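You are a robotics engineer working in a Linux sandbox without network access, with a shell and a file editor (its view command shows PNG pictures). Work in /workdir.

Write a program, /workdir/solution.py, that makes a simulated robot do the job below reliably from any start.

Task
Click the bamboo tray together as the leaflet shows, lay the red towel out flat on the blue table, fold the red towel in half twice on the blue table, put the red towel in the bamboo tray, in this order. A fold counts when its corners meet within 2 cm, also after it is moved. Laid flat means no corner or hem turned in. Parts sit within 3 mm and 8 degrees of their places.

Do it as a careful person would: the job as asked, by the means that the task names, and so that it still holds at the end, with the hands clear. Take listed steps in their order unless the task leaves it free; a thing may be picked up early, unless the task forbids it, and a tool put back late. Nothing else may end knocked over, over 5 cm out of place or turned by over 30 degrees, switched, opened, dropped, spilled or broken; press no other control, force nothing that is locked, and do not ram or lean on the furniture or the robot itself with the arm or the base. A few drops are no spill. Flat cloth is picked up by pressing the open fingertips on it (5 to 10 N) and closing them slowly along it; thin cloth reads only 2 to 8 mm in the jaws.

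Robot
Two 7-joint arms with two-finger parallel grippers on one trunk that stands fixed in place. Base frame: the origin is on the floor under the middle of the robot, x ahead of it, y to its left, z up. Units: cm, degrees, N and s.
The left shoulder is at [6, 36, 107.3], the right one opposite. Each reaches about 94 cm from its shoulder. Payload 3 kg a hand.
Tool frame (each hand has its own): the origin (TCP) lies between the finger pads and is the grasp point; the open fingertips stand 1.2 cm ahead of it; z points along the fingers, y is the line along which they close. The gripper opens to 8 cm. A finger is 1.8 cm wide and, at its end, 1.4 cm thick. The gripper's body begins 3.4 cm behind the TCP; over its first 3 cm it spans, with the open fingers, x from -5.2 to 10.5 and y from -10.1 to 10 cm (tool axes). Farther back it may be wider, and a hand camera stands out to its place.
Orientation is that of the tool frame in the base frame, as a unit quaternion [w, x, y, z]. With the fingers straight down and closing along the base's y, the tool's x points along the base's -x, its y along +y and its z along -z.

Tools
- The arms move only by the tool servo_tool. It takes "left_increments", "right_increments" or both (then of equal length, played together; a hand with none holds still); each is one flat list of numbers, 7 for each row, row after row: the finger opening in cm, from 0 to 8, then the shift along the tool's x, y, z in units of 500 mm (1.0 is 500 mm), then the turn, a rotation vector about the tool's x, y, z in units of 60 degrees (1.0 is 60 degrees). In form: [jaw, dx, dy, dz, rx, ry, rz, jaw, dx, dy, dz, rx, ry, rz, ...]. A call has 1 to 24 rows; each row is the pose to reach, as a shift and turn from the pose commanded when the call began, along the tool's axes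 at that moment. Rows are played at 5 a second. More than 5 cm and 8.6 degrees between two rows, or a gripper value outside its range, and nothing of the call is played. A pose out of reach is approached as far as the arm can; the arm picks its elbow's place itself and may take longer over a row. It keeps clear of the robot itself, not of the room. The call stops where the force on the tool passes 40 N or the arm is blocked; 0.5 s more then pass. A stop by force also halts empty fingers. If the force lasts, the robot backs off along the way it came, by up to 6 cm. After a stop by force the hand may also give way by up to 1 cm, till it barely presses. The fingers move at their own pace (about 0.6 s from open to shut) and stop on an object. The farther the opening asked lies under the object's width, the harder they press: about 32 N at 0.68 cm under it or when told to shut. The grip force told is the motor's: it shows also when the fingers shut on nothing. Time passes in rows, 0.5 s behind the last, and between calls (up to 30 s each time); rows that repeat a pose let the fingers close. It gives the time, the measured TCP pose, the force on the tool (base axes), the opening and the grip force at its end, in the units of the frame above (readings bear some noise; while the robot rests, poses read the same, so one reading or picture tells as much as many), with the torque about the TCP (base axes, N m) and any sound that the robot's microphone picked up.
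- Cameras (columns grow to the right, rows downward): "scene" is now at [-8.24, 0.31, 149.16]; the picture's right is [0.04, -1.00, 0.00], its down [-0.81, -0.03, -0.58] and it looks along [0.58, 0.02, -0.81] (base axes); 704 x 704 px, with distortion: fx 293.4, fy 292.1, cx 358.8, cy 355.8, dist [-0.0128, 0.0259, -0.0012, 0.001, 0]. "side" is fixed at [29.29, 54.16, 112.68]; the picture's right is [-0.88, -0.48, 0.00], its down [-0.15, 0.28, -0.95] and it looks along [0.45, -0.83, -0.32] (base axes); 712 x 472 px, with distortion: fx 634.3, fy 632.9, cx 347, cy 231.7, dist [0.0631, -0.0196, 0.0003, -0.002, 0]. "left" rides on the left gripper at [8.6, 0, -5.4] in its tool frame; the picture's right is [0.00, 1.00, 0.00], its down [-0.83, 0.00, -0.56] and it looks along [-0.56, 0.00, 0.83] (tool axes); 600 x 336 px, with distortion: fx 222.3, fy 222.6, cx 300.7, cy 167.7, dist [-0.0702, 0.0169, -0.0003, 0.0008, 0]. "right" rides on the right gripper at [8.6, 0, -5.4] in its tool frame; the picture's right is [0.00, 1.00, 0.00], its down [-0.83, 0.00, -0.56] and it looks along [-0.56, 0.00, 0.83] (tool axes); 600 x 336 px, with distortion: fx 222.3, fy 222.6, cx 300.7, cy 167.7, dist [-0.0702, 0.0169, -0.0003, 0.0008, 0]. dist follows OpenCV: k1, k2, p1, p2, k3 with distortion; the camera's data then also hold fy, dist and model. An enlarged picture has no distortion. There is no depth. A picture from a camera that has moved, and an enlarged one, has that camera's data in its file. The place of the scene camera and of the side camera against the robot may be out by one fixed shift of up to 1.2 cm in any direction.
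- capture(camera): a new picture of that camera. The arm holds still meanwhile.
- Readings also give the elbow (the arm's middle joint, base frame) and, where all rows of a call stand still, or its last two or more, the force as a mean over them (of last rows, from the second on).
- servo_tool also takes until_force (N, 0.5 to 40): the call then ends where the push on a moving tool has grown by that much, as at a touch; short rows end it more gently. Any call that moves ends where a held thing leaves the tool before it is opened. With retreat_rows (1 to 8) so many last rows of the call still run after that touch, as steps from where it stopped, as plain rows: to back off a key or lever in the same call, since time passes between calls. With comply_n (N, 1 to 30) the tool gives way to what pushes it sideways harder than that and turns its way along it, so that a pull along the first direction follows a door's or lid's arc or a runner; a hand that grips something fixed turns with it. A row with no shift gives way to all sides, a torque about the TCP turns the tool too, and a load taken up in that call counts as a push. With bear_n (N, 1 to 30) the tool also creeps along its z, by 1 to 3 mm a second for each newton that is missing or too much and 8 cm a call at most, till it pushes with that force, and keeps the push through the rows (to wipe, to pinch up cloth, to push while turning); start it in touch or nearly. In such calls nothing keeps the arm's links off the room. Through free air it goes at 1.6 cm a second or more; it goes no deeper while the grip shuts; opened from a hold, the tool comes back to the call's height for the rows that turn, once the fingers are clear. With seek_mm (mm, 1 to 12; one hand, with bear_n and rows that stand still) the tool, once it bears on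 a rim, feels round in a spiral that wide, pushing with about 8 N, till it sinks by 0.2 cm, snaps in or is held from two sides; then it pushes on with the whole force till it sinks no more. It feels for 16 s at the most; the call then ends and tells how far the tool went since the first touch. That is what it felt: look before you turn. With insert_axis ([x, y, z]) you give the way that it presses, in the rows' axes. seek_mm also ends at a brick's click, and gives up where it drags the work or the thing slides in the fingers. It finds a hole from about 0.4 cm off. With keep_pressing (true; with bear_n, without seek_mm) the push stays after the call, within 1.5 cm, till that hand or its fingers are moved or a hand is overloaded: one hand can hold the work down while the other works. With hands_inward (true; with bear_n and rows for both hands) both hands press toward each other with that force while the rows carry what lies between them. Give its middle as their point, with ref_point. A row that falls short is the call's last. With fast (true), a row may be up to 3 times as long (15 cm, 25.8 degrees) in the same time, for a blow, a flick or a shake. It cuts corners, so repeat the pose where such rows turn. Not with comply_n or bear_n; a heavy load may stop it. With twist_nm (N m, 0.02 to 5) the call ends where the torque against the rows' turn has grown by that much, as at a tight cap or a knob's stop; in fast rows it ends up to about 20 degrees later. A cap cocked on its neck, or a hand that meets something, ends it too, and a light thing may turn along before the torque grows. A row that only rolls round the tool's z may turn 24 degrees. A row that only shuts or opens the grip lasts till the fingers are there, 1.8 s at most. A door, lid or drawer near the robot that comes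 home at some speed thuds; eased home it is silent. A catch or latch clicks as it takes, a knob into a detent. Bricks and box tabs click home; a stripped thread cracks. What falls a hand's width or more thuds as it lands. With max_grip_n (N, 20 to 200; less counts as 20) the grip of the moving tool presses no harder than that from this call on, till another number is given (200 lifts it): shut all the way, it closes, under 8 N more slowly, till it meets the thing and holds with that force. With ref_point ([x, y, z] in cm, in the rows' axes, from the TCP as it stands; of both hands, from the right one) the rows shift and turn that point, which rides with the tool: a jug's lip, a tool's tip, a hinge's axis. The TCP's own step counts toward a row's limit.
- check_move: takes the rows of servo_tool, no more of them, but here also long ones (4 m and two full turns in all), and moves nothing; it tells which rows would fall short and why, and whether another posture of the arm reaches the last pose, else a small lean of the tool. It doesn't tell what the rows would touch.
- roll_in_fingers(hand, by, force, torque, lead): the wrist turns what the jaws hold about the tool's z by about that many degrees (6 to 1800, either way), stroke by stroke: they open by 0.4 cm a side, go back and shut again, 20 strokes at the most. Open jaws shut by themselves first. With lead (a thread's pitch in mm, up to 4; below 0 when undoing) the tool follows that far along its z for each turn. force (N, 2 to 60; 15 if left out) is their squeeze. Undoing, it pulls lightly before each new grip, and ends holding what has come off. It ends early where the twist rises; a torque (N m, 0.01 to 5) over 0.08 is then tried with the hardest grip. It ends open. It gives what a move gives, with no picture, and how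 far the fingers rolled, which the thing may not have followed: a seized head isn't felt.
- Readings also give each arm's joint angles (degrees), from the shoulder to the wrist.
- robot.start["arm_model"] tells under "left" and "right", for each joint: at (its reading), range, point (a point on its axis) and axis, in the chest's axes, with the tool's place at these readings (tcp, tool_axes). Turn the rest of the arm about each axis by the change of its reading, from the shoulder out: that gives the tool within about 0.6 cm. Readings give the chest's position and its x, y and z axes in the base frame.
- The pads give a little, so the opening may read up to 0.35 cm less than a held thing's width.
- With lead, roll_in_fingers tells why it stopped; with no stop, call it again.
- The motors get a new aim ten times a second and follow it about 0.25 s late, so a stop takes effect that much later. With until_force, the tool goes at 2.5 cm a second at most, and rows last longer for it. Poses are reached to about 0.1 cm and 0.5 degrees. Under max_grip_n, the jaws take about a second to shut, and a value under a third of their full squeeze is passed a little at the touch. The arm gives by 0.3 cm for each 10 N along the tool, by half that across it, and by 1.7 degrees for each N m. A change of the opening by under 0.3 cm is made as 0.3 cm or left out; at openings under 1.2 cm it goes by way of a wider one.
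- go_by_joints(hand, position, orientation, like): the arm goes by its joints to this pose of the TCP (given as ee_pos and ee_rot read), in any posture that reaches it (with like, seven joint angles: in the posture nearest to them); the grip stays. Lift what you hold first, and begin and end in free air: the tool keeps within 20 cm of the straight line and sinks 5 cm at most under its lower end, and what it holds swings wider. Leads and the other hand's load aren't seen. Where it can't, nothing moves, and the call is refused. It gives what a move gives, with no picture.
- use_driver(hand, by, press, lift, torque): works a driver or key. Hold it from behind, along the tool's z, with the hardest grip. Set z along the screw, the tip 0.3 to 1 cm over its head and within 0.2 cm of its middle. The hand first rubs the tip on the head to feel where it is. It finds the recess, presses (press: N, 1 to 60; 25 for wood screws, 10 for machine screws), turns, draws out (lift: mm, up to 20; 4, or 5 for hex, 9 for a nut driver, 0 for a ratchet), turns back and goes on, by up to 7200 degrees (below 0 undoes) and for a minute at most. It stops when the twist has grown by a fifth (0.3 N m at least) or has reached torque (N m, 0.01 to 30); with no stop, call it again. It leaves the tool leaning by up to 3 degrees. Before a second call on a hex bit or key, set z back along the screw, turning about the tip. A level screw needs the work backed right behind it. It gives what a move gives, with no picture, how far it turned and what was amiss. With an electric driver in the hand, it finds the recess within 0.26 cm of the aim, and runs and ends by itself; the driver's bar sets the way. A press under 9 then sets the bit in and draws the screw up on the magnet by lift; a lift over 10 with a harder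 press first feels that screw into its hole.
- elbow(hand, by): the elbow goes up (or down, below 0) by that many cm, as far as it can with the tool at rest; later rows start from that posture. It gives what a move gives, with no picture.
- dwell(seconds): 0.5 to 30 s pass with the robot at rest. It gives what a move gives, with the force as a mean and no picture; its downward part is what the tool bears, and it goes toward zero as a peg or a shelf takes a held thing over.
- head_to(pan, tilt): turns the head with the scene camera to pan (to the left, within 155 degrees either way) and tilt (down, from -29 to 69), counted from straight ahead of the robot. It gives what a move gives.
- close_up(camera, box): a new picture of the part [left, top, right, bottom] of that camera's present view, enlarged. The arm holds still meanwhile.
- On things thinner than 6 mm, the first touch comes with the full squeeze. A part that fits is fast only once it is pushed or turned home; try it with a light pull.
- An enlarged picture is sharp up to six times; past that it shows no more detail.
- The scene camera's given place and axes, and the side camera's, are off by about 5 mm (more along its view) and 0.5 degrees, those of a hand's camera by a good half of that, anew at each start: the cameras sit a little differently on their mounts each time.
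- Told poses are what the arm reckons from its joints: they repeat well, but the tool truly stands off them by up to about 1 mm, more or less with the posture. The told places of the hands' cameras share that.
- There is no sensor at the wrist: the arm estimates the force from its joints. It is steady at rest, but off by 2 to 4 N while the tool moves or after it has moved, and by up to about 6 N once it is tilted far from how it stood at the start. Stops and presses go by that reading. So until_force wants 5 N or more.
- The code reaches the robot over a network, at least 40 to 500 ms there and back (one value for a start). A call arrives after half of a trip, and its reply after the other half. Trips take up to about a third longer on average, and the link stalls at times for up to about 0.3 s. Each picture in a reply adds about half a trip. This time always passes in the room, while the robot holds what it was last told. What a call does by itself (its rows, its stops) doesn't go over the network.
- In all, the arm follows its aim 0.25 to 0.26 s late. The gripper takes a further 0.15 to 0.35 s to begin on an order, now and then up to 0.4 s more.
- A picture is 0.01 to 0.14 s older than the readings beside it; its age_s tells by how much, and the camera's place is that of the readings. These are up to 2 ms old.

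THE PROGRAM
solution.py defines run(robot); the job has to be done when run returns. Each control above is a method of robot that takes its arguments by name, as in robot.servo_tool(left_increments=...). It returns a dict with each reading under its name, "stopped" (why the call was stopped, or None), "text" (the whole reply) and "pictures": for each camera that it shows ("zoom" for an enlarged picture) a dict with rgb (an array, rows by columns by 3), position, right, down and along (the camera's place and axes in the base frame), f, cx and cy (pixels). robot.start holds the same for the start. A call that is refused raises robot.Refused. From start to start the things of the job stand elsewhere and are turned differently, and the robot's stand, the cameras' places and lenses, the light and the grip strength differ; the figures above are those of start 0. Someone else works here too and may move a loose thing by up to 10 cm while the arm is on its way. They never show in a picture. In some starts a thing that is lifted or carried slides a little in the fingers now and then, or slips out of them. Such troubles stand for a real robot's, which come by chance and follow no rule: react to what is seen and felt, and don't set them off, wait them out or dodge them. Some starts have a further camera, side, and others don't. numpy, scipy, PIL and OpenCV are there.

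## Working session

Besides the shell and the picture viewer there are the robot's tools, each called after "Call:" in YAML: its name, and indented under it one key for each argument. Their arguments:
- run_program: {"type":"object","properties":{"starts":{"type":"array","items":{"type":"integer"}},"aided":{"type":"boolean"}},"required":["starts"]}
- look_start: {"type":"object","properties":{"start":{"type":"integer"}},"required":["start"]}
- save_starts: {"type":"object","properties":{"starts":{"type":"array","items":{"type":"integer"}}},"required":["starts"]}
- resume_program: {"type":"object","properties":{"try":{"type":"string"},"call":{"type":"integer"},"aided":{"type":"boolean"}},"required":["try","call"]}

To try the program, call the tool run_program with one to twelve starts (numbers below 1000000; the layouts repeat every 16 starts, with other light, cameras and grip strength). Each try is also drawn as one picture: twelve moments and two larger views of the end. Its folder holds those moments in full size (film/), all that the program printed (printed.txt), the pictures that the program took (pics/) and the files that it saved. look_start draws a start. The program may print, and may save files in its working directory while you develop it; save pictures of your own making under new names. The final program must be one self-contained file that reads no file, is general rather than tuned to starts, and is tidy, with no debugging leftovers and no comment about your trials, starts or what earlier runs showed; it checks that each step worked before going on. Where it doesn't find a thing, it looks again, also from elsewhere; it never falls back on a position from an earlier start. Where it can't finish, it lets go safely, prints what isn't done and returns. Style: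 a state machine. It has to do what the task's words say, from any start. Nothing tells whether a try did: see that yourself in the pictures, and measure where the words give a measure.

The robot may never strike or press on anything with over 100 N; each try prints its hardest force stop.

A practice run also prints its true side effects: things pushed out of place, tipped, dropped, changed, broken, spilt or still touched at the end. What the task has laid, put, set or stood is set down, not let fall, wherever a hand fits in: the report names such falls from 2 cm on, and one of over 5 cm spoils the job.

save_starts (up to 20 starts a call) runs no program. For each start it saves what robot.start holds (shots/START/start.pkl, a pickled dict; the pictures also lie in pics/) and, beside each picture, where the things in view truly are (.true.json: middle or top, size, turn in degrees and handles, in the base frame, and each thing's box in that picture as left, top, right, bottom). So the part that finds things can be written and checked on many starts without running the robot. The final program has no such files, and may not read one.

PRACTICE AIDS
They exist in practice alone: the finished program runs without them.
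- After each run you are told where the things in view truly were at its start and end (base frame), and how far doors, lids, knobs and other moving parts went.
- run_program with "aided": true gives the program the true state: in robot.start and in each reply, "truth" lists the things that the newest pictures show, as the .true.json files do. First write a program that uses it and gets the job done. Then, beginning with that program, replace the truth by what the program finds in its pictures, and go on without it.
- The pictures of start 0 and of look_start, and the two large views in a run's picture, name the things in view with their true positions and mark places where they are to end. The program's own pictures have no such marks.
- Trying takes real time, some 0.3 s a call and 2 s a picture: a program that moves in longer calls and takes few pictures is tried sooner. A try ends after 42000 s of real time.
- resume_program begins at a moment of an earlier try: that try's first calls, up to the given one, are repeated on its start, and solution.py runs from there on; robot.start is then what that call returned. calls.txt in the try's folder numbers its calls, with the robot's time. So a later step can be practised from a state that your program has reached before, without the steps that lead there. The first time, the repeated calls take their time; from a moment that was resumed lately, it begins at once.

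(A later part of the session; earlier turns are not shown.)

```bash
cd /workdir && ls dev && cat dev/devtools.py dev/x1.py dev/build.py dev/dry.py dev/ed.py dev/sumc.py
```

```text
base0.py
build.py
cal.pkl
cal2.pkl
cal3.pkl
data.py
devtools.py
dry.py
e1.py
e2.py
e3.py
e30.py
e31.py
e32.py
e33.py
e34.py
e4.py
e5.py
e6.py
ed.py
ex.py
ex2.py
f1.py
f2.py
flat.py
g_tray_old.py
gaps.py
ids.py
k5.py
kin.py
lib.py
m.png
m0.png
m1.png
m2.png
mid.py
mk.py
mkexp.py
mont.py
o1
o2
p1.py
p2.py
p3.py
p4.py
p7.py
pin.py
q1.py
show.py
sumc.py
t1.py
t10.py
t11.py
t12.py
t13.py
t14.py
t15.py
t16.py
t16b.py
t17.py
t18.py
t19.py
t2.py
t20.py
t21.py
t22.py
t23.py
t24.py
t25.py
t26.py
t3.py
t4.py
t5.py
t6.py
t7.py
t8.py
t9.py
truth.py
x1.py
x2.py
x3.py
x4.py
x5.py
x6.py
x7.py
import builtins, pickle, os, traceback
np.set_printoptions(precision=2,suppress=True,linewidth=220)
LOGT=[0]
def log(*a):
    with open('log.txt','a') as f: builtins.print('%6.1f'%LOGT[0],*['%.2f'%x if isinstance(x,(float,np.floating)) else x for x in a],file=f)
def extra(r): return [l[:110] for l in r['text'].split('\n') if l and not l.startswith(('stops so far','left_','right_','t:','chest','head','left j','right j','truth'))]
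def note(arms,plan,options):
    r=arms.reading; LOGT[0]=r['t']; e=extra(r)
    bad=[(h,apart(arms.pose(h),rows[-1][1])) for h,rows in plan.items() if np.any(apart(arms.pose(h),rows[-1][1])>[.8,3])]
    expected=isinstance(options,dict) and ('until_force' in options or 'seek_mm' in options or 'bear_n' in options)
    if expected: e=[l for l in e if 'heard' in l or 'short' in l or 'left the' in l or 'its limit' in l or 'leant' in l or 'blocked' in l]; bad=[]
    if e or bad or options=='joints':
        log('     !',options,e,bad,[(h,r[h+'_ee_pos'],np.round(r[h+'_joint angles']).astype(int).tolist()) for h in (plan or HANDS)] if bad or options=='joints' else '')
TRUTH={}; NPIC=[0]
def keep(eyes,camera,view,r):
    LOGT[0]=eyes.arms.reading['t']; NPIC[0]+=1
    z=dict(r['pictures']['zoom']); z['rgb']=cv2.imencode('.jpg',z['rgb'],[1,95])[1]
    view.n=NPIC[0]; view.truth=r.get('truth',[])
    with open('views.pkl','ab') as f: pickle.dump(dict(n=NPIC[0],t=LOGT[0],camera=camera,pic=z,error=eyes.error[camera],tint=view.tint,truth=view.truth,pose={h:eyes.arms.pose(h) for h in HANDS},width={h:eyes.arms.width(h) for h in HANDS}),f)
DEVNAMES={'board':'back board','block':'name block','rail':'black side rail','tray':'bamboo tray'}
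def versus(view,kind,pose):
    sh=TRAY if kind=='tray' else SHAPES[kind]; c=carry(pose,(sh.low+sh.high)/2+[0,0,.38*(kind=='tray')])
    ts=[t for t in view.truth if t['name']==DEVNAMES[kind] and 'centre' in t]
    if not ts: return ''
    t=min(ts,key=lambda t:np.linalg.norm(t['centre']-c))
    return 'err %s yaw %.1f tilt %s/%.1f'%(pose[:3,:3].T@(c-t['centre']),wrap(bearing(pose[:,0])-t['yaw']-90*(kind in('rail','tray')),0,180),t['tilt'],np.degrees(np.arccos(np.clip(pose[2,2],-1,1))))
def true_towel(view):
    for t in view.truth:
        if t['name']=='red towel':
            C=np.array(t['own_corners']); g=[round(float(np.linalg.norm(C[i]-C[j])),1) for i in range(4) for j in range(i)]
            return C.ravel().round(1).tolist(),t['top_z'],t['lies_open'],*(['GAPS',g] if min(g)<5 else [])
    return ()
class V:
    press=10; loss=7.2; back=0.15; unpinch=1; along=3.0; across=3.6; skew=0.9; far=9.2; near=-6.3; peeks=True
    @staticmethod
    def peek(job,hand=None):
        if not V.peeks: return
        if hand: view=job.eyes.take(hand,(170,110,430,336))
        else: view=job.eyes.take('scene',(130,80,570,520))
        log('   peek',view.n,[tips(job.arms.pose(h)) for h in HANDS],*true_towel(view))
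    @staticmethod
    def finish(job):
        x,y,_=spot(job.tray); view=job.eyes.scene((x-22,x+22),(y-22,y+22)); log('FINAL',view.n,spot(job.tray),*true_towel(view))
    t0=None; cap=400
    @staticmethod
    def begin(job):
        if V.t0 is None: V.t0=LOGT[0]; log('CLOTH begins')
    @staticmethod
    def over(job):
        if V.t0 is not None and LOGT[0]>V.t0+V.cap: log('CAPPED'); return True
def run(robot):
    import time
    t=time.time(); h=int(np.asarray(robot.start['pictures']['scene']['rgb'],np.int64).sum())
    V.skew=(0.9,1.8)[h//2%2]; V.cap=430; log('variant',V.skew)
    try: Job(robot).work()
    except Exception as e: log(traceback.format_exc()[-700:])
    log('END real',time.time()-t,'cpu',time.process_time())
"""build.py [final] [extra dev files...]"""
import sys,glob,re,ast,collections,builtins
a=sys.argv[1:]; src=''.join(open(f).read() for f in sorted(glob.glob('/workdir/src/[a-z]_*.py')))
def lint(src,final):
    tree=ast.parse(src); names=collections.Counter(); members=collections.defaultdict(list)
    for n in tree.body:
        if isinstance(n,(ast.FunctionDef,ast.ClassDef)): names[n.name]+=1
        if isinstance(n,ast.Assign):
            for t in n.targets:
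                for m in ast.walk(t):
                    if isinstance(m,ast.Name): names[m.id]+=1
        if isinstance(n,ast.ClassDef) and n.name in('Workplace','Assembly','Laundry','Job'):
            for m in n.body:
                if isinstance(m,ast.FunctionDef): members[m.name].append(n.name)
                if isinstance(m,ast.Assign):
                    for t in m.targets:
                        for k in ast.walk(t):
                            if isinstance(k,ast.Name): members[k.id].append(n.name)
    for k,v in names.items():
        if v>1: print('DUPLICATE',k)
    for k,v in members.items():
        if len(v)>1 and k!='__init__': print('DUPLICATE member',k,v)
    loads={m.id for m in ast.walk(tree) if isinstance(m,ast.Name) and isinstance(m.ctx,ast.Load)}
    attrs={m.attr for m in ast.walk(tree) if isinstance(m,ast.Attribute) and isinstance(m.ctx,ast.Load)}
    if final:
        print('unused',[k for k in names if k not in loads and k!='run'],[m.name for c in tree.body if isinstance(c,ast.ClassDef) for m in c.body if isinstance(m,ast.FunctionDef) and m.name not in attrs and m.name[0]!='_'],[k for k in members if k not in attrs and k[0]!='_'])
        bound={m.id for m in ast.walk(tree) if isinstance(m,ast.Name) and not isinstance(m.ctx,ast.Load)}|{m.arg for m in ast.walk(tree) if isinstance(m,ast.arg)}|{m.name for m in ast.walk(tree) if isinstance(m,(ast.FunctionDef,ast.ClassDef,ast.ExceptHandler))}|{(m.asname or m.name).split('.')[0] for m in ast.walk(tree) if isinstance(m,ast.alias)}
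        print('unbound',sorted(loads-bound-set(dir(builtins))))
lint(src if a[:1]!=['final'] else ''.join(l for l in src.splitlines(True) if '#DEV' not in l),a[:1]==['final'])
if a[:1]==['final']: src=''.join(l for l in src.splitlines(True) if '#DEV' not in l)
else: src+='\n'+''.join(open('/workdir/dev/'+f).read()+'\n' for f in ['devtools.py']+a)
compile(src,'solution.py','exec'); open('/workdir/solution.py','w').write(src)
"""dry run of the towel states with an ideal robot and drawn outlines"""
import sys,os,subprocess
subprocess.run(['python3','/workdir/dev/build.py','x1.py']); os.chdir('/tmp')
exec(open('/workdir/solution.py').read())
QUIET=len(sys.argv)>1
def log(*a):
    if not QUIET: print(*['%.2f'%x if isinstance(x,(float,np.floating)) else x for x in a])
def note(*a): pass
V.peeks=False
class Fake:
    class Refused(Exception): pass
    def __init__(s):
        s.P={h:hand_at((35,50*SIDE[h],108),180) for h in HANDS}; s.w={h:8 for h in HANDS}; s.t=0; s.start=s.read(); s.worst={}
    def read(s):
        r={'t':s.t,'stopped':None,'text':'','pictures':{}}
        for h in HANDS:
            r.update({h+'_ee_pos':spot(s.P[h]),h+'_ee_rot':np.roll(Rotation.from_matrix(s.P[h][:3,:3]).as_quat(),1),h+'_gripper_width':s.w[h] or .33,h+'_wrist_force':[0,0,0],h+'_elbow':[0,35*SIDE[h],130],h+'_joint angles':np.array([27,-42,0,155,0,67,26])*[SIDE[h],1,1,1,1,1,SIDE[h]]})
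        return r
    def servo_tool(s,**k):
        for h in HANDS:
            if h+'_increments' not in k: continue
            rows=np.reshape(k[h+'_increments'],(-1,7)); assert len(rows)<=24; P0=prev=s.P[h]
            for row in rows:
                P=P0@motion(row[1:]*np.repeat([50,60],3)); assert np.all(apart(prev,P)<np.array([5,8.6])*(3 if k.get('fast') else 1)),apart(prev,P); prev=P
                st=strain(h,P); low=carry(P,hand_shape(row[0]).prisms[0].corners)
                key=(STATE[0],h)
                if st>s.worst.get(key,(.3,))[0]: s.worst[key]=(round(st,1),spot(P).round(),round(winding(h,P)))
                g=gap(HAND,P,[(TOPBOX,shift(job.front,0,TOP))]) if P[2,3]<TOP+10 else 9
                if g<.5: print('   BODY',STATE[0],h,round(g,1),spot(P))
            s.P[h]=P; s.w[h]=rows[-1,0]
        s.t+=len(rows)*.2+.9
        if k.get('until_force')==5 and STATE[0]=='spread':
            m=(spot(s.P['left'])+spot(s.P['right']))/2
            d=spot(s.P['left'])-spot(s.P['right']); sp=min(np.linalg.norm(d),41 if V.lay=='B' else 24)
            for h in HANDS: s.P[h]=placed(s.P[h],spot(s.P[h])-SIDE[h]*unit(d)*(np.linalg.norm(d)-sp)/2)
        return s.read()
    def check_move(s,**k): return {'text':'every row is in reach'}
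    def go_by_joints(s,hand,position,orientation,like=None):
        P=shift(*position); P[:3,:3]=Rotation.from_quat(np.roll(orientation,-1)).as_matrix(); s.P[hand]=P; return s.read()
HAND=Shape([box((-5.2,10.5),(-10.1,10.1),(-6.4,-3.4))],pitch=1); TOPBOX=Shape([box((0,70),(-60,60),(-2,0))],pitch=6)
class FV:
    n=0; truth=[]
    def __init__(s,poly): s.m=cv2.fillPoly(np.zeros((1200,1600),np.float32),[np.rint(s.project(np.array(poly))).astype(np.int32)],1)
    def project(s,p): return np.stack([800-p[...,1]*8,1100-p[...,0]*8],-1)
    def colour(s,n): return s.m if n=='towel' else 1-s.m
def rect(x,y,dx,dy,yaw=0): return carry(shift(x,y,TOP)@turn(Z,yaw),[(-dx/2,dy/2,0),(-dx/2,-dy/2,0),(dx/2,-dy/2,0),(dx/2,dy/2,0)])
STATE=['']
for front,cy,first,lay in ((45.3,-15,'flat','A'),(30.3,-5,'turned','A'),(40.3,5,'heap','A'),(40.3,-15,'heap','B'),(35.3,0,'heap','B'),(45.3,-5,'heap','B'),(45.3,-5,'turned','B')):
    print('#####',front,cy,first,lay); V.lay=lay
    robot=Fake(); job=Job(robot); job.table=shift(front,cy,TOP); job.seated=[0,1,2,3]; job.calibrated=True; job.leaflet=shift(front+44,cy,TOP); job.tray=shift(front+14.5,job.middle-50,TOP)@turn(Z,90); m=job.middle
    poly=[{'flat':rect(front+23,cy+25,35.4,49.9,4),'turned':rect(front+23,cy+33,35.4,49.9,26),'heap':rect(front+24,cy+20,20,19)}[first]]
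    job.eyes.scene=lambda x,y: FV(poly[0]); job.eyes.hand=lambda h: FV(poly[0]); job.follow_tray=lambda: None; job.slide_tray=lambda g: setattr(job,'tray',g)
    state=job.judge_towel; n=0; ns=0
    while state and n<30 and STATE[0]!='stow' or n==0:
        STATE[0]=name=state.__name__; n+=1
        if name!='judge_towel': print('==',name,round(robot.t))
        if name=='spread' and job.trailing is None: pass
        if name=='fold_again': poly[0]=rect(front+18,m,30,25)
        state=state()
        if name=='spread': ns+=1; poly[0]=rect(front+19,13,34,49.9) if ns>1 else rect(front+19,13,30,47,3)
        if name in('smooth','drag'): poly[0]=rect(front+20,m+5,35.4,49.9)
        if name=='fold': poly[0]=rect(front+20.3,m,35.4,25,2)
        if name=='fold_again': poly[0]=rect(front+11.5,m,17.7,25)
        if name=='draw_to_edge': poly[0]=rect(front-1.9+17.7/job.folds,m,35.4/job.folds,25)
    print(round(robot.t),robot.worst)
def sub(f,a,b):
    f='/workdir/src/'+f; s=open(f).read(); assert s.count(a)==1,(f,s.count(a),a); open(f,'w').write(s.replace(a,b))
def between(f,a,b,new):
    f='/workdir/src/'+f; s=open(f).read(); i=s.index(a); j=s.index(b,i+1) if b else len(s); open(f,'w').write(s[:i]+new+s[j:])
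"""sumc.py run [starts]: one line per cloth step"""
import sys,glob,re
for d in sorted(glob.glob(f'/workdir/runs/{sys.argv[1]}_start*'),key=lambda d:int(d.split('start')[1])%16):
    s=d.split('start')[1]
    if sys.argv[2:] and s not in sys.argv[2:]: continue
    L=open(d+'/log.txt').read(); A,_,C=L.partition('CLOTH begins')
    print('#####',s,'L%d'%(int(s)%16),*re.findall('variant (.*)',A),'asm',A[-9:].strip(),'slips',A.count('slipped'),'troubles',A.count('TROUBLE'),end='\n  ')
    for l in C.split('\n'):
        l=l[7:].strip()
        if l.startswith('towel'): m=re.match(r'towel (\d+) (\S+) \[(.*?)\]',l); print(f'<{m[1]}:{m[2]}',*['%.0f'%float(x) for x in m[3].split()],end='> ')
        elif l.startswith('seen') and 'GAPS' in l: g=[x for x in eval(l.split('GAPS')[1]) if x<8]; print('g%.1f'%max(g),end=' ')
        elif l.startswith('hold'): m=re.search(r'Hold\(\[\s*(\S+)\s+(\S+).*?way (\S+) span (\S+) \((\d+)',l); print('%s(%.0f,%.0f w%s s%s)'%('X' if m[5]=='90' else 'O',float(m[1]),float(m[2]),m[3],m[4][:2]),end=' ')
        elif l.startswith('stretched'): print('span',l.split()[1][:4],end=' ')
        elif l.startswith('hem'): print('hem',l.split('[')[1].split(']')[0],end=' ')
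        elif l.startswith('pinch'): print('p'+'/'.join(re.findall(r'\), ([\d.]+)\)',l)),end=' ')
        elif l.startswith('clamped'): print('c'+'/'.join(re.findall(r'\(([\d.]+), array',l)),end=' ')
        elif l.startswith('=='): n=l.split()[1]; print(('\n  ' if n in('spread','fold','recover') else '')+n.upper(),end=' ')
        elif l.startswith(('TROUBLE','CAPPED','gave','Traceback')): print(l[:70],end=' ')
        elif l.startswith('FINAL'): print('FINAL',l.split('GAPS')[-1][-40:],end=' ')
        elif l.startswith('END'): print('END',l.split()[2][:4],end='')
    print()
```

```bash
cd /workdir/dev && cat f1.py && python3 f1.py 028 029 030 032 2>&1 | cut -c1-230 | tail -50; cat k5.py; grep -n "^TOP\|^RIM\|^TIP\|^FLOOR\|LEAFLET" ../src/*.py | head
```

```text
"""f1.py RUN...: where the crease was pinched against the true middle line, and what came of it"""
import sys,re,glob,numpy as np
np.set_printoptions(precision=2,suppress=True,linewidth=200,floatmode='fixed',sign=' ')
def corners(l):
    m=re.search(r'\[((?:-?[\d.]+, ){11}-?[\d.]+)\]',l); return np.array(eval(m[1])).reshape(4,3) if m else None
def vec(s): return np.array([float(x) for x in s.replace(',',' ').split()])
for run in sys.argv[1:]:
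  for d in sorted(glob.glob(f'/workdir/runs/{run}_start*'),key=lambda d:int(d.split('start')[1])%16):
    st=None; C0=None; k=0; np_=0
    for l in open(d+'/log.txt'):
        w=l[7:].split()
        if not w: continue
        if w[0]=='==': st=w[1]; k=0; np_=0; continue
        C=corners(l)
        if w[0]=='seen' and C is not None and not(st=='fold' and k==1): C0=C; S=vec(re.search(r'\[(.*?)\]',l)[1]).reshape(4,2) if 'true' in l else None
        if st=='fold' and w[0]=='pinch': np_+=1; pw=re.findall(r'\), ([\d.]+)[,)]',l) if np_==1 else pw
        if st=='fold' and w[0]=='peek' and k==0 and C is not None and C0 is not None:
            T=[vec(x) for x in re.findall(r'array\(\[(.*?)\]',l)[:2]]; k=1; A=C0.copy(); B=C.copy(); SS=S
        if st=='fold' and w[0]=='seen' and k==1 and C is not None:
            k=2; L=(A[2]+A[3]-A[0]-A[1]); L/=np.linalg.norm(L); sg=np.sign(L[1]); P=sorted([(1,2),(0,3)],key=lambda p:-A[p[0],0]-A[p[1],0])
            if len(T)<2: continue
            face=np.sign(np.cross(A[1]-A[0],A[3]-A[0])[2]); m=[(A[a]+A[b])/2 for a,b in P]; u=(m[0]-m[1])/np.linalg.norm(m[0]-m[1]); n=np.cross([0,0,1],u)
            off=np.array([(t-m[1])@n for t in T]); ins=np.array([(m[0]-T[0])@u,(T[1]-m[1])@u])
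            P=[p if sg>0 else p[::-1] for p in P]
            print(d[-12:].replace('_start',' '),'face %+d%+d'%(face,sg),'off far/near',off,'inset',ins.round(1),'n',np_,'/'.join(pw),'drawn',*['%.1f/%.1f'%((B[a]-A[a])@n,(A[b]-B[b])@n) for a,b in P],'| top-bot dy %5.1f %5.1f dx %.1f'%(*[(C[b]-C[a])[1] for a,b in P],np.mean([(C[b]-C[a])[0] for a,b in P])))
030 276 face +1-1 off far/near [ 0.24 -0.22] inset [ 1.70  1.50] n 1 0.46/0.27 drawn 1.9/2.0 2.1/2.0 | top-bot dy  45.3  45.1 dx 0.6
032 288 face +1+1 off far/near [ 0.31 -0.22] inset [ 1.60  2.80] n 1 0.28/0.28 drawn 2.0/2.5 2.1/2.2 | top-bot dy  -0.2   0.4 dx 0.8
032 289 face +1+1 off far/near [ 0.51 -0.33] inset [ 3.10  2.80] n 2 0.16/0.23 drawn 2.4/6.0 2.0/2.8 | top-bot dy  -4.0   0.3 dx 3.4
032 290 face +1+1 off far/near [ 0.21 -0.43] inset [ 1.20  2.70] n 1 0.28/0.28 drawn 2.2/2.2 2.2/2.3 | top-bot dy  -0.3   0.5 dx 1.0
032 291 face +1+1 off far/near [ 0.61 -0.68] inset [ 1.90  2.60] n 1 0.27/0.24 drawn 1.9/2.1 1.9/2.7 | top-bot dy  -0.1   2.8 dx 1.8
032 293 face +1+1 off far/near [ 0.27 -0.80] inset [ 1.30  3.10] n 1 0.23/0.25 drawn 2.0/1.9 1.9/4.7 | top-bot dy   0.0   3.2 dx 2.9
032 296 face +1+1 off far/near [ 0.36 -0.22] inset [ 1.40  2.60] n 1 0.28/0.22 drawn 2.1/2.1 2.3/2.2 | top-bot dy  -0.3   0.5 dx 0.9
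032 300 face +1+1 off far/near [ 0.26 -0.63] inset [ 0.80  3.20] n 1 0.22/0.22 drawn 2.0/2.2 1.4/2.7 | top-bot dy  -0.4   0.3 dx 1.1
032 302 face +1+1 off far/near [ 0.31 -0.48] inset [ 1.80  2.50] n 1 0.27/0.29 drawn 2.2/2.1 2.3/2.4 | top-bot dy  -0.2   0.3 dx 0.8
from kin import *
import subprocess,glob
exec(''.join(l for f in sorted(glob.glob('/workdir/src/[a-z]_*.py')) for l in open(f) if '#DEV' not in l))
A=arms(); np.set_printoptions(precision=0,suppress=True,linewidth=200)
print(np.degrees(A['left'].lim).T)
rng=np.random.default_rng(0)
def best(hand,P,seeds):
    a=A[hand]; out=[]
    for s in seeds:
        q,ok=a.ik(P[:3,3],P[:3,:3],np.radians(s),80,0.05)
        if ok: out.append((a.margin(q),np.degrees(q),a.fk(q)[2][3]))
    return max(out,key=lambda o:o[0]) if out else None
print('j6/j4 planar, left hand at y=36')
for x in (36,40,44,48,54):
    row=[]
    for lean in (-10,0,10,20):
        P=tips_at((x,36,74.3),180,-lean*X); a=A['left']; a2=a.lim.copy(); a.lim=a.lim*1.0; a.lim[5,0]=-1; q,ok=a.ik(P[:3,3],P[:3,:3],np.radians([0,20,0,150,0,10,0]),80); a.lim=a2
        row.append('%d: j4 %.0f j6 %.0f d %.0f'%(lean,np.degrees(q[3]),np.degrees(q[5]),np.linalg.norm(outreach('left',P))))
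    print(x,row)
L=[25,0,12,160,-120,30,63]; R=[8,20,40,140,-103,45,46]
for front in (30.3,35.3,40.3,45.3):
  lean=37+8*ramp(front,30.5,35)
  for c,span in ((0.73*front-23,20.4),(0,30.8),(0,45.3)):
    h=Hold(np.array([front-2.5,c,TOP-3])+turn(Y,-lean)[:3,0]*3.25,90,span,OUTWARD,-lean*X)
    s=''
    for hand,seed in zip(HANDS,(L,R)):
        o=best(hand,h.pose(hand),[seed,np.array(L)*[-1,1,-1,1,-1,1,-1] if hand=='right' else np.array(R)*[-1,1,-1,1,-1,1,-1]]+[np.array(seed)+rng.normal(0,25,7) for _ in range(3)])
        s+=' | %s d %.0f '%(hand,np.linalg.norm(outreach(hand,h.pose(hand))))+('none' if o is None else 'm %.0f %s elbow %s'%o)
    print(front,round(c),span,s)
../src/a_geo.py:18:TOP = 74.0                      # height of the table top
../src/a_geo.py:20:RIM = 2.5                       # height of the tray's rim
../src/a_geo.py:21:FLOOR = 0.6                     # height of its floor and of its slots' floors
../src/a_geo.py:22:TIP = 1.2                       # the fingertips stand this far ahead of the TCP
../src/b_shapes.py:101:BEHIND_LEAFLET = Shape([Prism([(0, -21, 0), (15.1, -21, 26.4), (20, -21, 26.4), (20, -21, 0)], 42 * Y)], pitch=1.0)
../src/b_shapes.py:102:LEAFLET = Shape([Prism([(0, -21, 0.2), (15.1, -21, 26.4), (15.4, -21, 26.2), (0.3, -21, 0)], 42 * Y)], pitch=1.5)
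../src/d_find.py:31:    return search(view, LEAFLET, poses, cells((28, 62), (-42, 42), 1.0), view.colour("paper"), 1.0)
../src/g_place.py:38:        return [(BEHIND_LEAFLET, self.leaflet)] + [(SHAPES[kind], pose) for kind, pose in loose]
```

```bash
cd /workdir/dev && cat kin.py; python3 sumc.py 032 | cut -c1-420
```

```text
import numpy as np,pickle
from scipy.spatial.transform import Rotation as Rot
class Arm:
    def __init__(s,m,chest):
        s.at=np.radians(m['at']); s.lim=np.radians(m['range']); s.P=np.array(m['point'])+chest; s.A=np.array(m['axis']); s.A/=np.linalg.norm(s.A,axis=1)[:,None]
        s.tcp=np.array(m['tcp'])+chest; s.R=np.array(m['tool_axes']).T
    def fk(s,q):
        R=np.eye(3);t=np.zeros(3);P=[];A=[]
        for i in range(7):
            P.append(R@s.P[i]+t);A.append(R@s.A[i])
            Ri=Rot.from_rotvec(s.A[i]*(q[i]-s.at[i])).as_matrix()
            t=R@(s.P[i]-Ri@s.P[i])+t;R=R@Ri
        return R@s.tcp+t,R@s.R,np.array(P),np.array(A)
    def ik(s,p,R,q,it=60,center=0.0):
        q=q.copy()
        for k in range(it):
            pc,Rc,P,A=s.fk(q)
            e=np.r_[(p-pc)/30,Rot.from_matrix(R@Rc.T).as_rotvec()]
            if np.abs(e).max()<1e-3 and (center==0 or k>it//2): return q,True
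            J=np.vstack([np.cross(A,pc-P).T/30,A.T])
            Ji=J.T@np.linalg.inv(J@J.T+1e-3*np.eye(6))
            dq=Ji@e
            if center:
                u=(q-s.lim.mean(1))/(np.ptp(s.lim,axis=1)/2); dq+=(np.eye(7)-Ji@J)@(-center*u**5)
            dq*=min(1,0.4/np.abs(dq).max())
            q=np.clip(q+dq,s.lim[:,0],s.lim[:,1])
        return q,np.abs(e).max()<3e-3
    def margin(s,q): return np.degrees(np.minimum(q-s.lim[:,0],s.lim[:,1]-q).min())
def arms(i=0):
    st=pickle.load(open(f'/workdir/shots/{i}/start.pkl','rb'))
    return {h:Arm(st['arm_model'][h],np.array(st['chest position'])) for h in('left','right')}
##### 288 L0 0.90 asm 0
 332.8 slips 0 troubles 0
  <42:1.02 49 35 50 35> 
  FOLD p <45:0.51 24 36 25 34> g0.9 DRAW_TO_EDGE <46:0.50 24 35 25 33> g1.1 FOLD_AGAIN c0.34/0.32 <50:0.27 24 19 24 19> g1.3 DRAW_TO_EDGE <51:0.25 25 17 25 16> g1.3 STOW <55:0.25 25 17 25 16> g1.3 STOW c0.58/0.52 CHECK_STOWED <59:0.26 23 20 24 18> g1.0 FINAL  [1.0, 1.0, 0.2, 1.0, 0.3, 0.5] END 2190
##### 289 L1 1.80 asm 0
 248.2 slips 0 troubles 0
  <34:1.03 50 36 49 35> 
  FOLD p p <37:0.54 24 35 26 36> g5.1 DRAW_TO_EDGE <38:0.53 25 35 26 35> g5.2 DRAW_TO_EDGE <39:0.53 25 34 26 34> g5.2 FOLD_AGAIN c0.21/0.28 TROUBLE the towel does not trail straight from the hands 
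  RECOVER CLEAR_TABLE <43:0.49 29 30 24 29> 
  SPREAD O(37,-4 w90 s23) p p span 22.6 <47:0.63 31 26 31 34> 
  SPREAD O(54,10 w14 s20) p span 36.5 span 38.6 <51:0.69 44 21 49 27> 
  SPREAD O(52,4 w85 s43) p span 36.3 span 38.9 <55:0.73 43 27 48 28> 
  SPREAD O(57,8 w90 s42) p p span 36.4 span 42.9 <59:0.78 48 26 48 27> 
  SPREAD O(56,6 w90 s42) p span 38.8 span 42.3 <63:0.79 48 28 49 28> 
  SPREAD O(56,7 w91 s43) p p span 36.3 span 43.3 CAPPED END 3826
##### 290 L2 0.90 asm 0
 289.4 slips 0 troubles 0
  <34:1.03 49 36 50 35> 
  FOLD p <37:0.52 24 36 25 35> g1.1 DRAW_TO_EDGE <38:0.50 25 34 25 34> g1.1 FOLD_AGAIN c0.32/0.28 <42:0.27 24 19 25 18> g1.3 DRAW_TO_EDGE <43:0.25 25 19 25 16> g1.3 STOW <47:0.25 25 19 25 16> g1.3 STOW c0.5/0.46 CHECK_STOWED <51:0.27 23 20 24 18> g1.0 FINAL  [0.9, 0.9, 0.2, 1.0, 0.4, 0.5] END 1887
##### 291 L3 1.80 asm 0
 366.9 slips 0 troubles 0
  <42:1.00 49 35 48 35> DRAG <43:1.01 49 36 49 35> 
  FOLD p <46:0.53 25 36 24 34> g3.4 DRAW_TO_EDGE <47:0.53 25 36 24 34> g3.4 FOLD_AGAIN c0.26/0.32 <51:0.29 24 19 27 18> g4.3 DRAW_TO_EDGE <52:0.28 23 17 27 18> g4.4 STOW <56:0.28 23 17 27 18> g4.4 STOW c0.37/0.54 CHECK_STOWED <60:0.29 25 18 26 20> g4.3 FINAL  [3.7, 2.6, 1.8, 4.3, 1.0, 1.8] END 2265
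##### 292 L4 1.80 asm 0
 310.8 slips 0 troubles 0
  <34:0.23 20 20 17 16> 
  SPREAD O(52,20 w86 s16) p span 30.9 TROUBLE the towel has slipped out of the fingers 
  RECOVER CLEAR_TABLE <39:0.15 11 17 17 16> g7.6 
  SPREAD O(59,-3 w8 s16) p p p TROUBLE the towel does not come up in the fingers 
  RECOVER CLEAR_TABLE <42:0.15 10 17 17 18> g4.6 
  SPREAD O(50,4 w30 s14) p span 26.7 <47:0.51 26 32 30 31> 
  SPREAD O(53,14 w174 s25) p p span 25.3 <51:0.70 34 40 32 35> 
  SPREAD O(71,10 w100 s26) p span 29.8 <55:0.75 38 37 34 34> 
  SPREAD O(71,9 w88 s28) p span 28.7 <59:0.79 34 36 35 39> 
  SPREAD O(54,20 w0 s33) p span 33.8 CAPPED END 4128
##### 293 L5 1.80 asm 0
 283.6 slips 0 troubles 0
  <40:1.03 49 36 50 35> DRAG <41:1.04 50 36 50 35> 
  FOLD p <44:0.56 26 35 25 35> g4.3 DRAW_TO_EDGE <45:0.55 26 35 25 35> g4.2 FOLD_AGAIN c0.18/0.28 <49:0.35 26 16 31 18> g1.4 
  SPREAD O(39,-0 w90 s21) p span 23.7 <54:0.27 17 24 15 26> 
  SPREAD O(49,23 w8 s21) p span 36.3 span 39.2 <59:0.59 50 22 41 22> 
  SPREAD O(59,10 w88 s34) p span 36.2 span 36.5 <63:0.74 42 28 49 27> 
  SPREAD O(66,11 w88 s42) p span 36.3 span 44.2 <67:0.83 49 29 49 28> 
  SPREAD O(64,9 w88 s43) p span 36.4 span 43.9 <71:0.83 49 28 49 30> 
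  SPREAD O(63,9 w89 s43) p span 36.4 span 43.3 CAPPED END 3698
##### 294 L6 1.80 asm 0
 314.7 slips 0 troubles 0
  <36:0.24 20 20 17 16> 
  SPREAD O(57,15 w86 s16) p span 31.3 <41:0.70 38 34 29 34> 
  SPREAD O(61,9 w14 s28) p span 30.6 <45:0.98 48 34 47 35> 
  SPREAD O(47,9 w86 s42) p span 36.4 span 42.7 <49:0.97 47 31 46 35> 
  SPREAD O(68,13 w82 s40) p span 36.2 span 42.8 <53:0.80 47 26 49 28> 
  SPREAD O(67,11 w89 s43) p span 36.4 span 43.7 <57:0.88 49 32 45 31> 
  SPREAD O(70,15 w89 s38) p span 36.4 span 39.4 <61:0.81 47 27 50 28> 
  SPREAD O(64,9 w89 s43) p span 36.3 span 44.5 <65:0.84 49 29 49 28> 
  SPREAD O(67,14 w88 s42) p span 36.4 span 42.9 CAPPED END 3912
##### 296 L8 0.90 asm 0
 290.4 slips 0 troubles 0
  <40:1.03 50 35 49 35> DRAG <41:1.03 50 36 50 35> 
  FOLD p <44:0.51 24 36 25 35> g1.1 DRAW_TO_EDGE <45:0.50 24 35 25 33> g1.2 FOLD_AGAIN c0.31/0.28 <49:0.27 24 19 25 18> g1.2 DRAW_TO_EDGE <50:0.25 23 19 25 17> g1.0 STOW <54:0.25 23 19 25 17> g1.0 STOW c0.5/0.45 CHECK_STOWED <58:0.27 24 19 25 18> g1.2 FINAL  [0.5, 0.6, 0.2, 1.2, 0.7, 0.8] END 1967
##### 297 L9 1.80 asm 0
 309.4 slips 0 troubles 0
  <41:0.24 19 19 14 21> 
  SPREAD O(57,25 w86 s16) p span 30.3 <46:0.73 37 35 32 35> 
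  SPREAD O(63,10 w17 s28) p span 29.8 <50:0.84 40 35 41 36> DRAG <51:0.87 41 35 41 36> SMOOTH <52:0.86 40 34 42 36> 
  SPREAD O(62,-1 w177 s28) p span 29.0 <56:0.77 34 37 36 36> 
  SPREAD O(74,17 w90 s30) p span 29.9 <60:0.79 38 37 39 34> 
  SPREAD O(56,24 w0 s28) p p span 27.6 <64:0.91 44 36 41 36> SMOOTH <65:0.95 45 36 41 36> SMOOTH <66:0.95 45 37 41 37> 
  SPREAD O(62,1 w2 s30) p p p TROUBLE the towel does not come up in the fingers 
  RECOVER CLEAR_TABLE <68:0.85 41 34 37 36> 
  SPREAD O(57,35 w1 s30) p p span 29.8 CAPPED END 3959
##### 300 L12 1.80 asm 0
 282.0 slips 0 troubles 0
  <40:1.03 50 35 50 35> 
  FOLD p <43:0.52 24 36 25 34> g1.2 DRAW_TO_EDGE <44:0.50 24 35 25 34> g1.3 FOLD_AGAIN c0.33/0.33 <48:0.26 24 17 25 18> g1.0 DRAW_TO_EDGE <49:0.25 24 17 25 16> g1.2 STOW <53:0.25 24 17 25 16> g1.2 STOW c0.48/0.48 CHECK_STOWED <57:0.25 24 18 25 18> g1.2 FINAL  [0.8, 1.0, 0.2, 0.9, 1.0, 1.2] END 1871
##### 302 L14 0.90 asm 0
 345.6 slips 2 troubles 2
  <48:1.01 49 34 50 35> DRAG <49:1.03 49 36 49 35> 
  FOLD p <52:0.51 24 36 24 35> g0.9 DRAW_TO_EDGE <53:0.50 25 35 24 34> g1.1 FOLD_AGAIN c0.3/0.31 <57:0.27 24 20 25 19> g1.3 DRAW_TO_EDGE <58:0.25 25 17 25 17> g1.4 STOW <62:0.25 25 17 25 17> g1.4 STOW c0.56/0.52 CHECK_STOWED <66:0.26 24 18 25 18> g1.1 FINAL  [1.1, 1.0, 0.2, 1.1, 0.5, 0.6] END 2145
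##### 303 L15 1.80 asm 0
 351.6 slips 0 troubles 0
  <36:0.24 20 21 17 16> 
  SPREAD O(57,5 w86 s16) p span 29.2 <41:0.72 39 35 28 34> 
  SPREAD O(62,10 w17 s28) p p span 28.2 <45:0.88 46 36 41 35> SMOOTH <46:0.91 47 35 43 35> SMOOTH <47:0.92 48 35 43 34> SMOOTH <48:0.94 48 35 44 34> SMOOTH <49:0.94 48 35 43 35> SMOOTH <50:0.95 47 35 43 35> SMOOTH <51:0.95 47 36 43 34> SMOOTH 
  SPREAD O(61,37 w9 s27) p span 28.0 <55:0.93 44 35 46 34> DRAG <56:0.95 46 35 46 34> DRAG <57:0.95 46 35 47 34> SMOOTH <58:0.95 45 35 49 33> SMOOTH <59:0.94 45 35 47 34> 
  SPREAD O(61,-3 w7 s29) p span 29.2 <63:0.86 42 35 42 36> SMOOTH CAPPED END 3479
```

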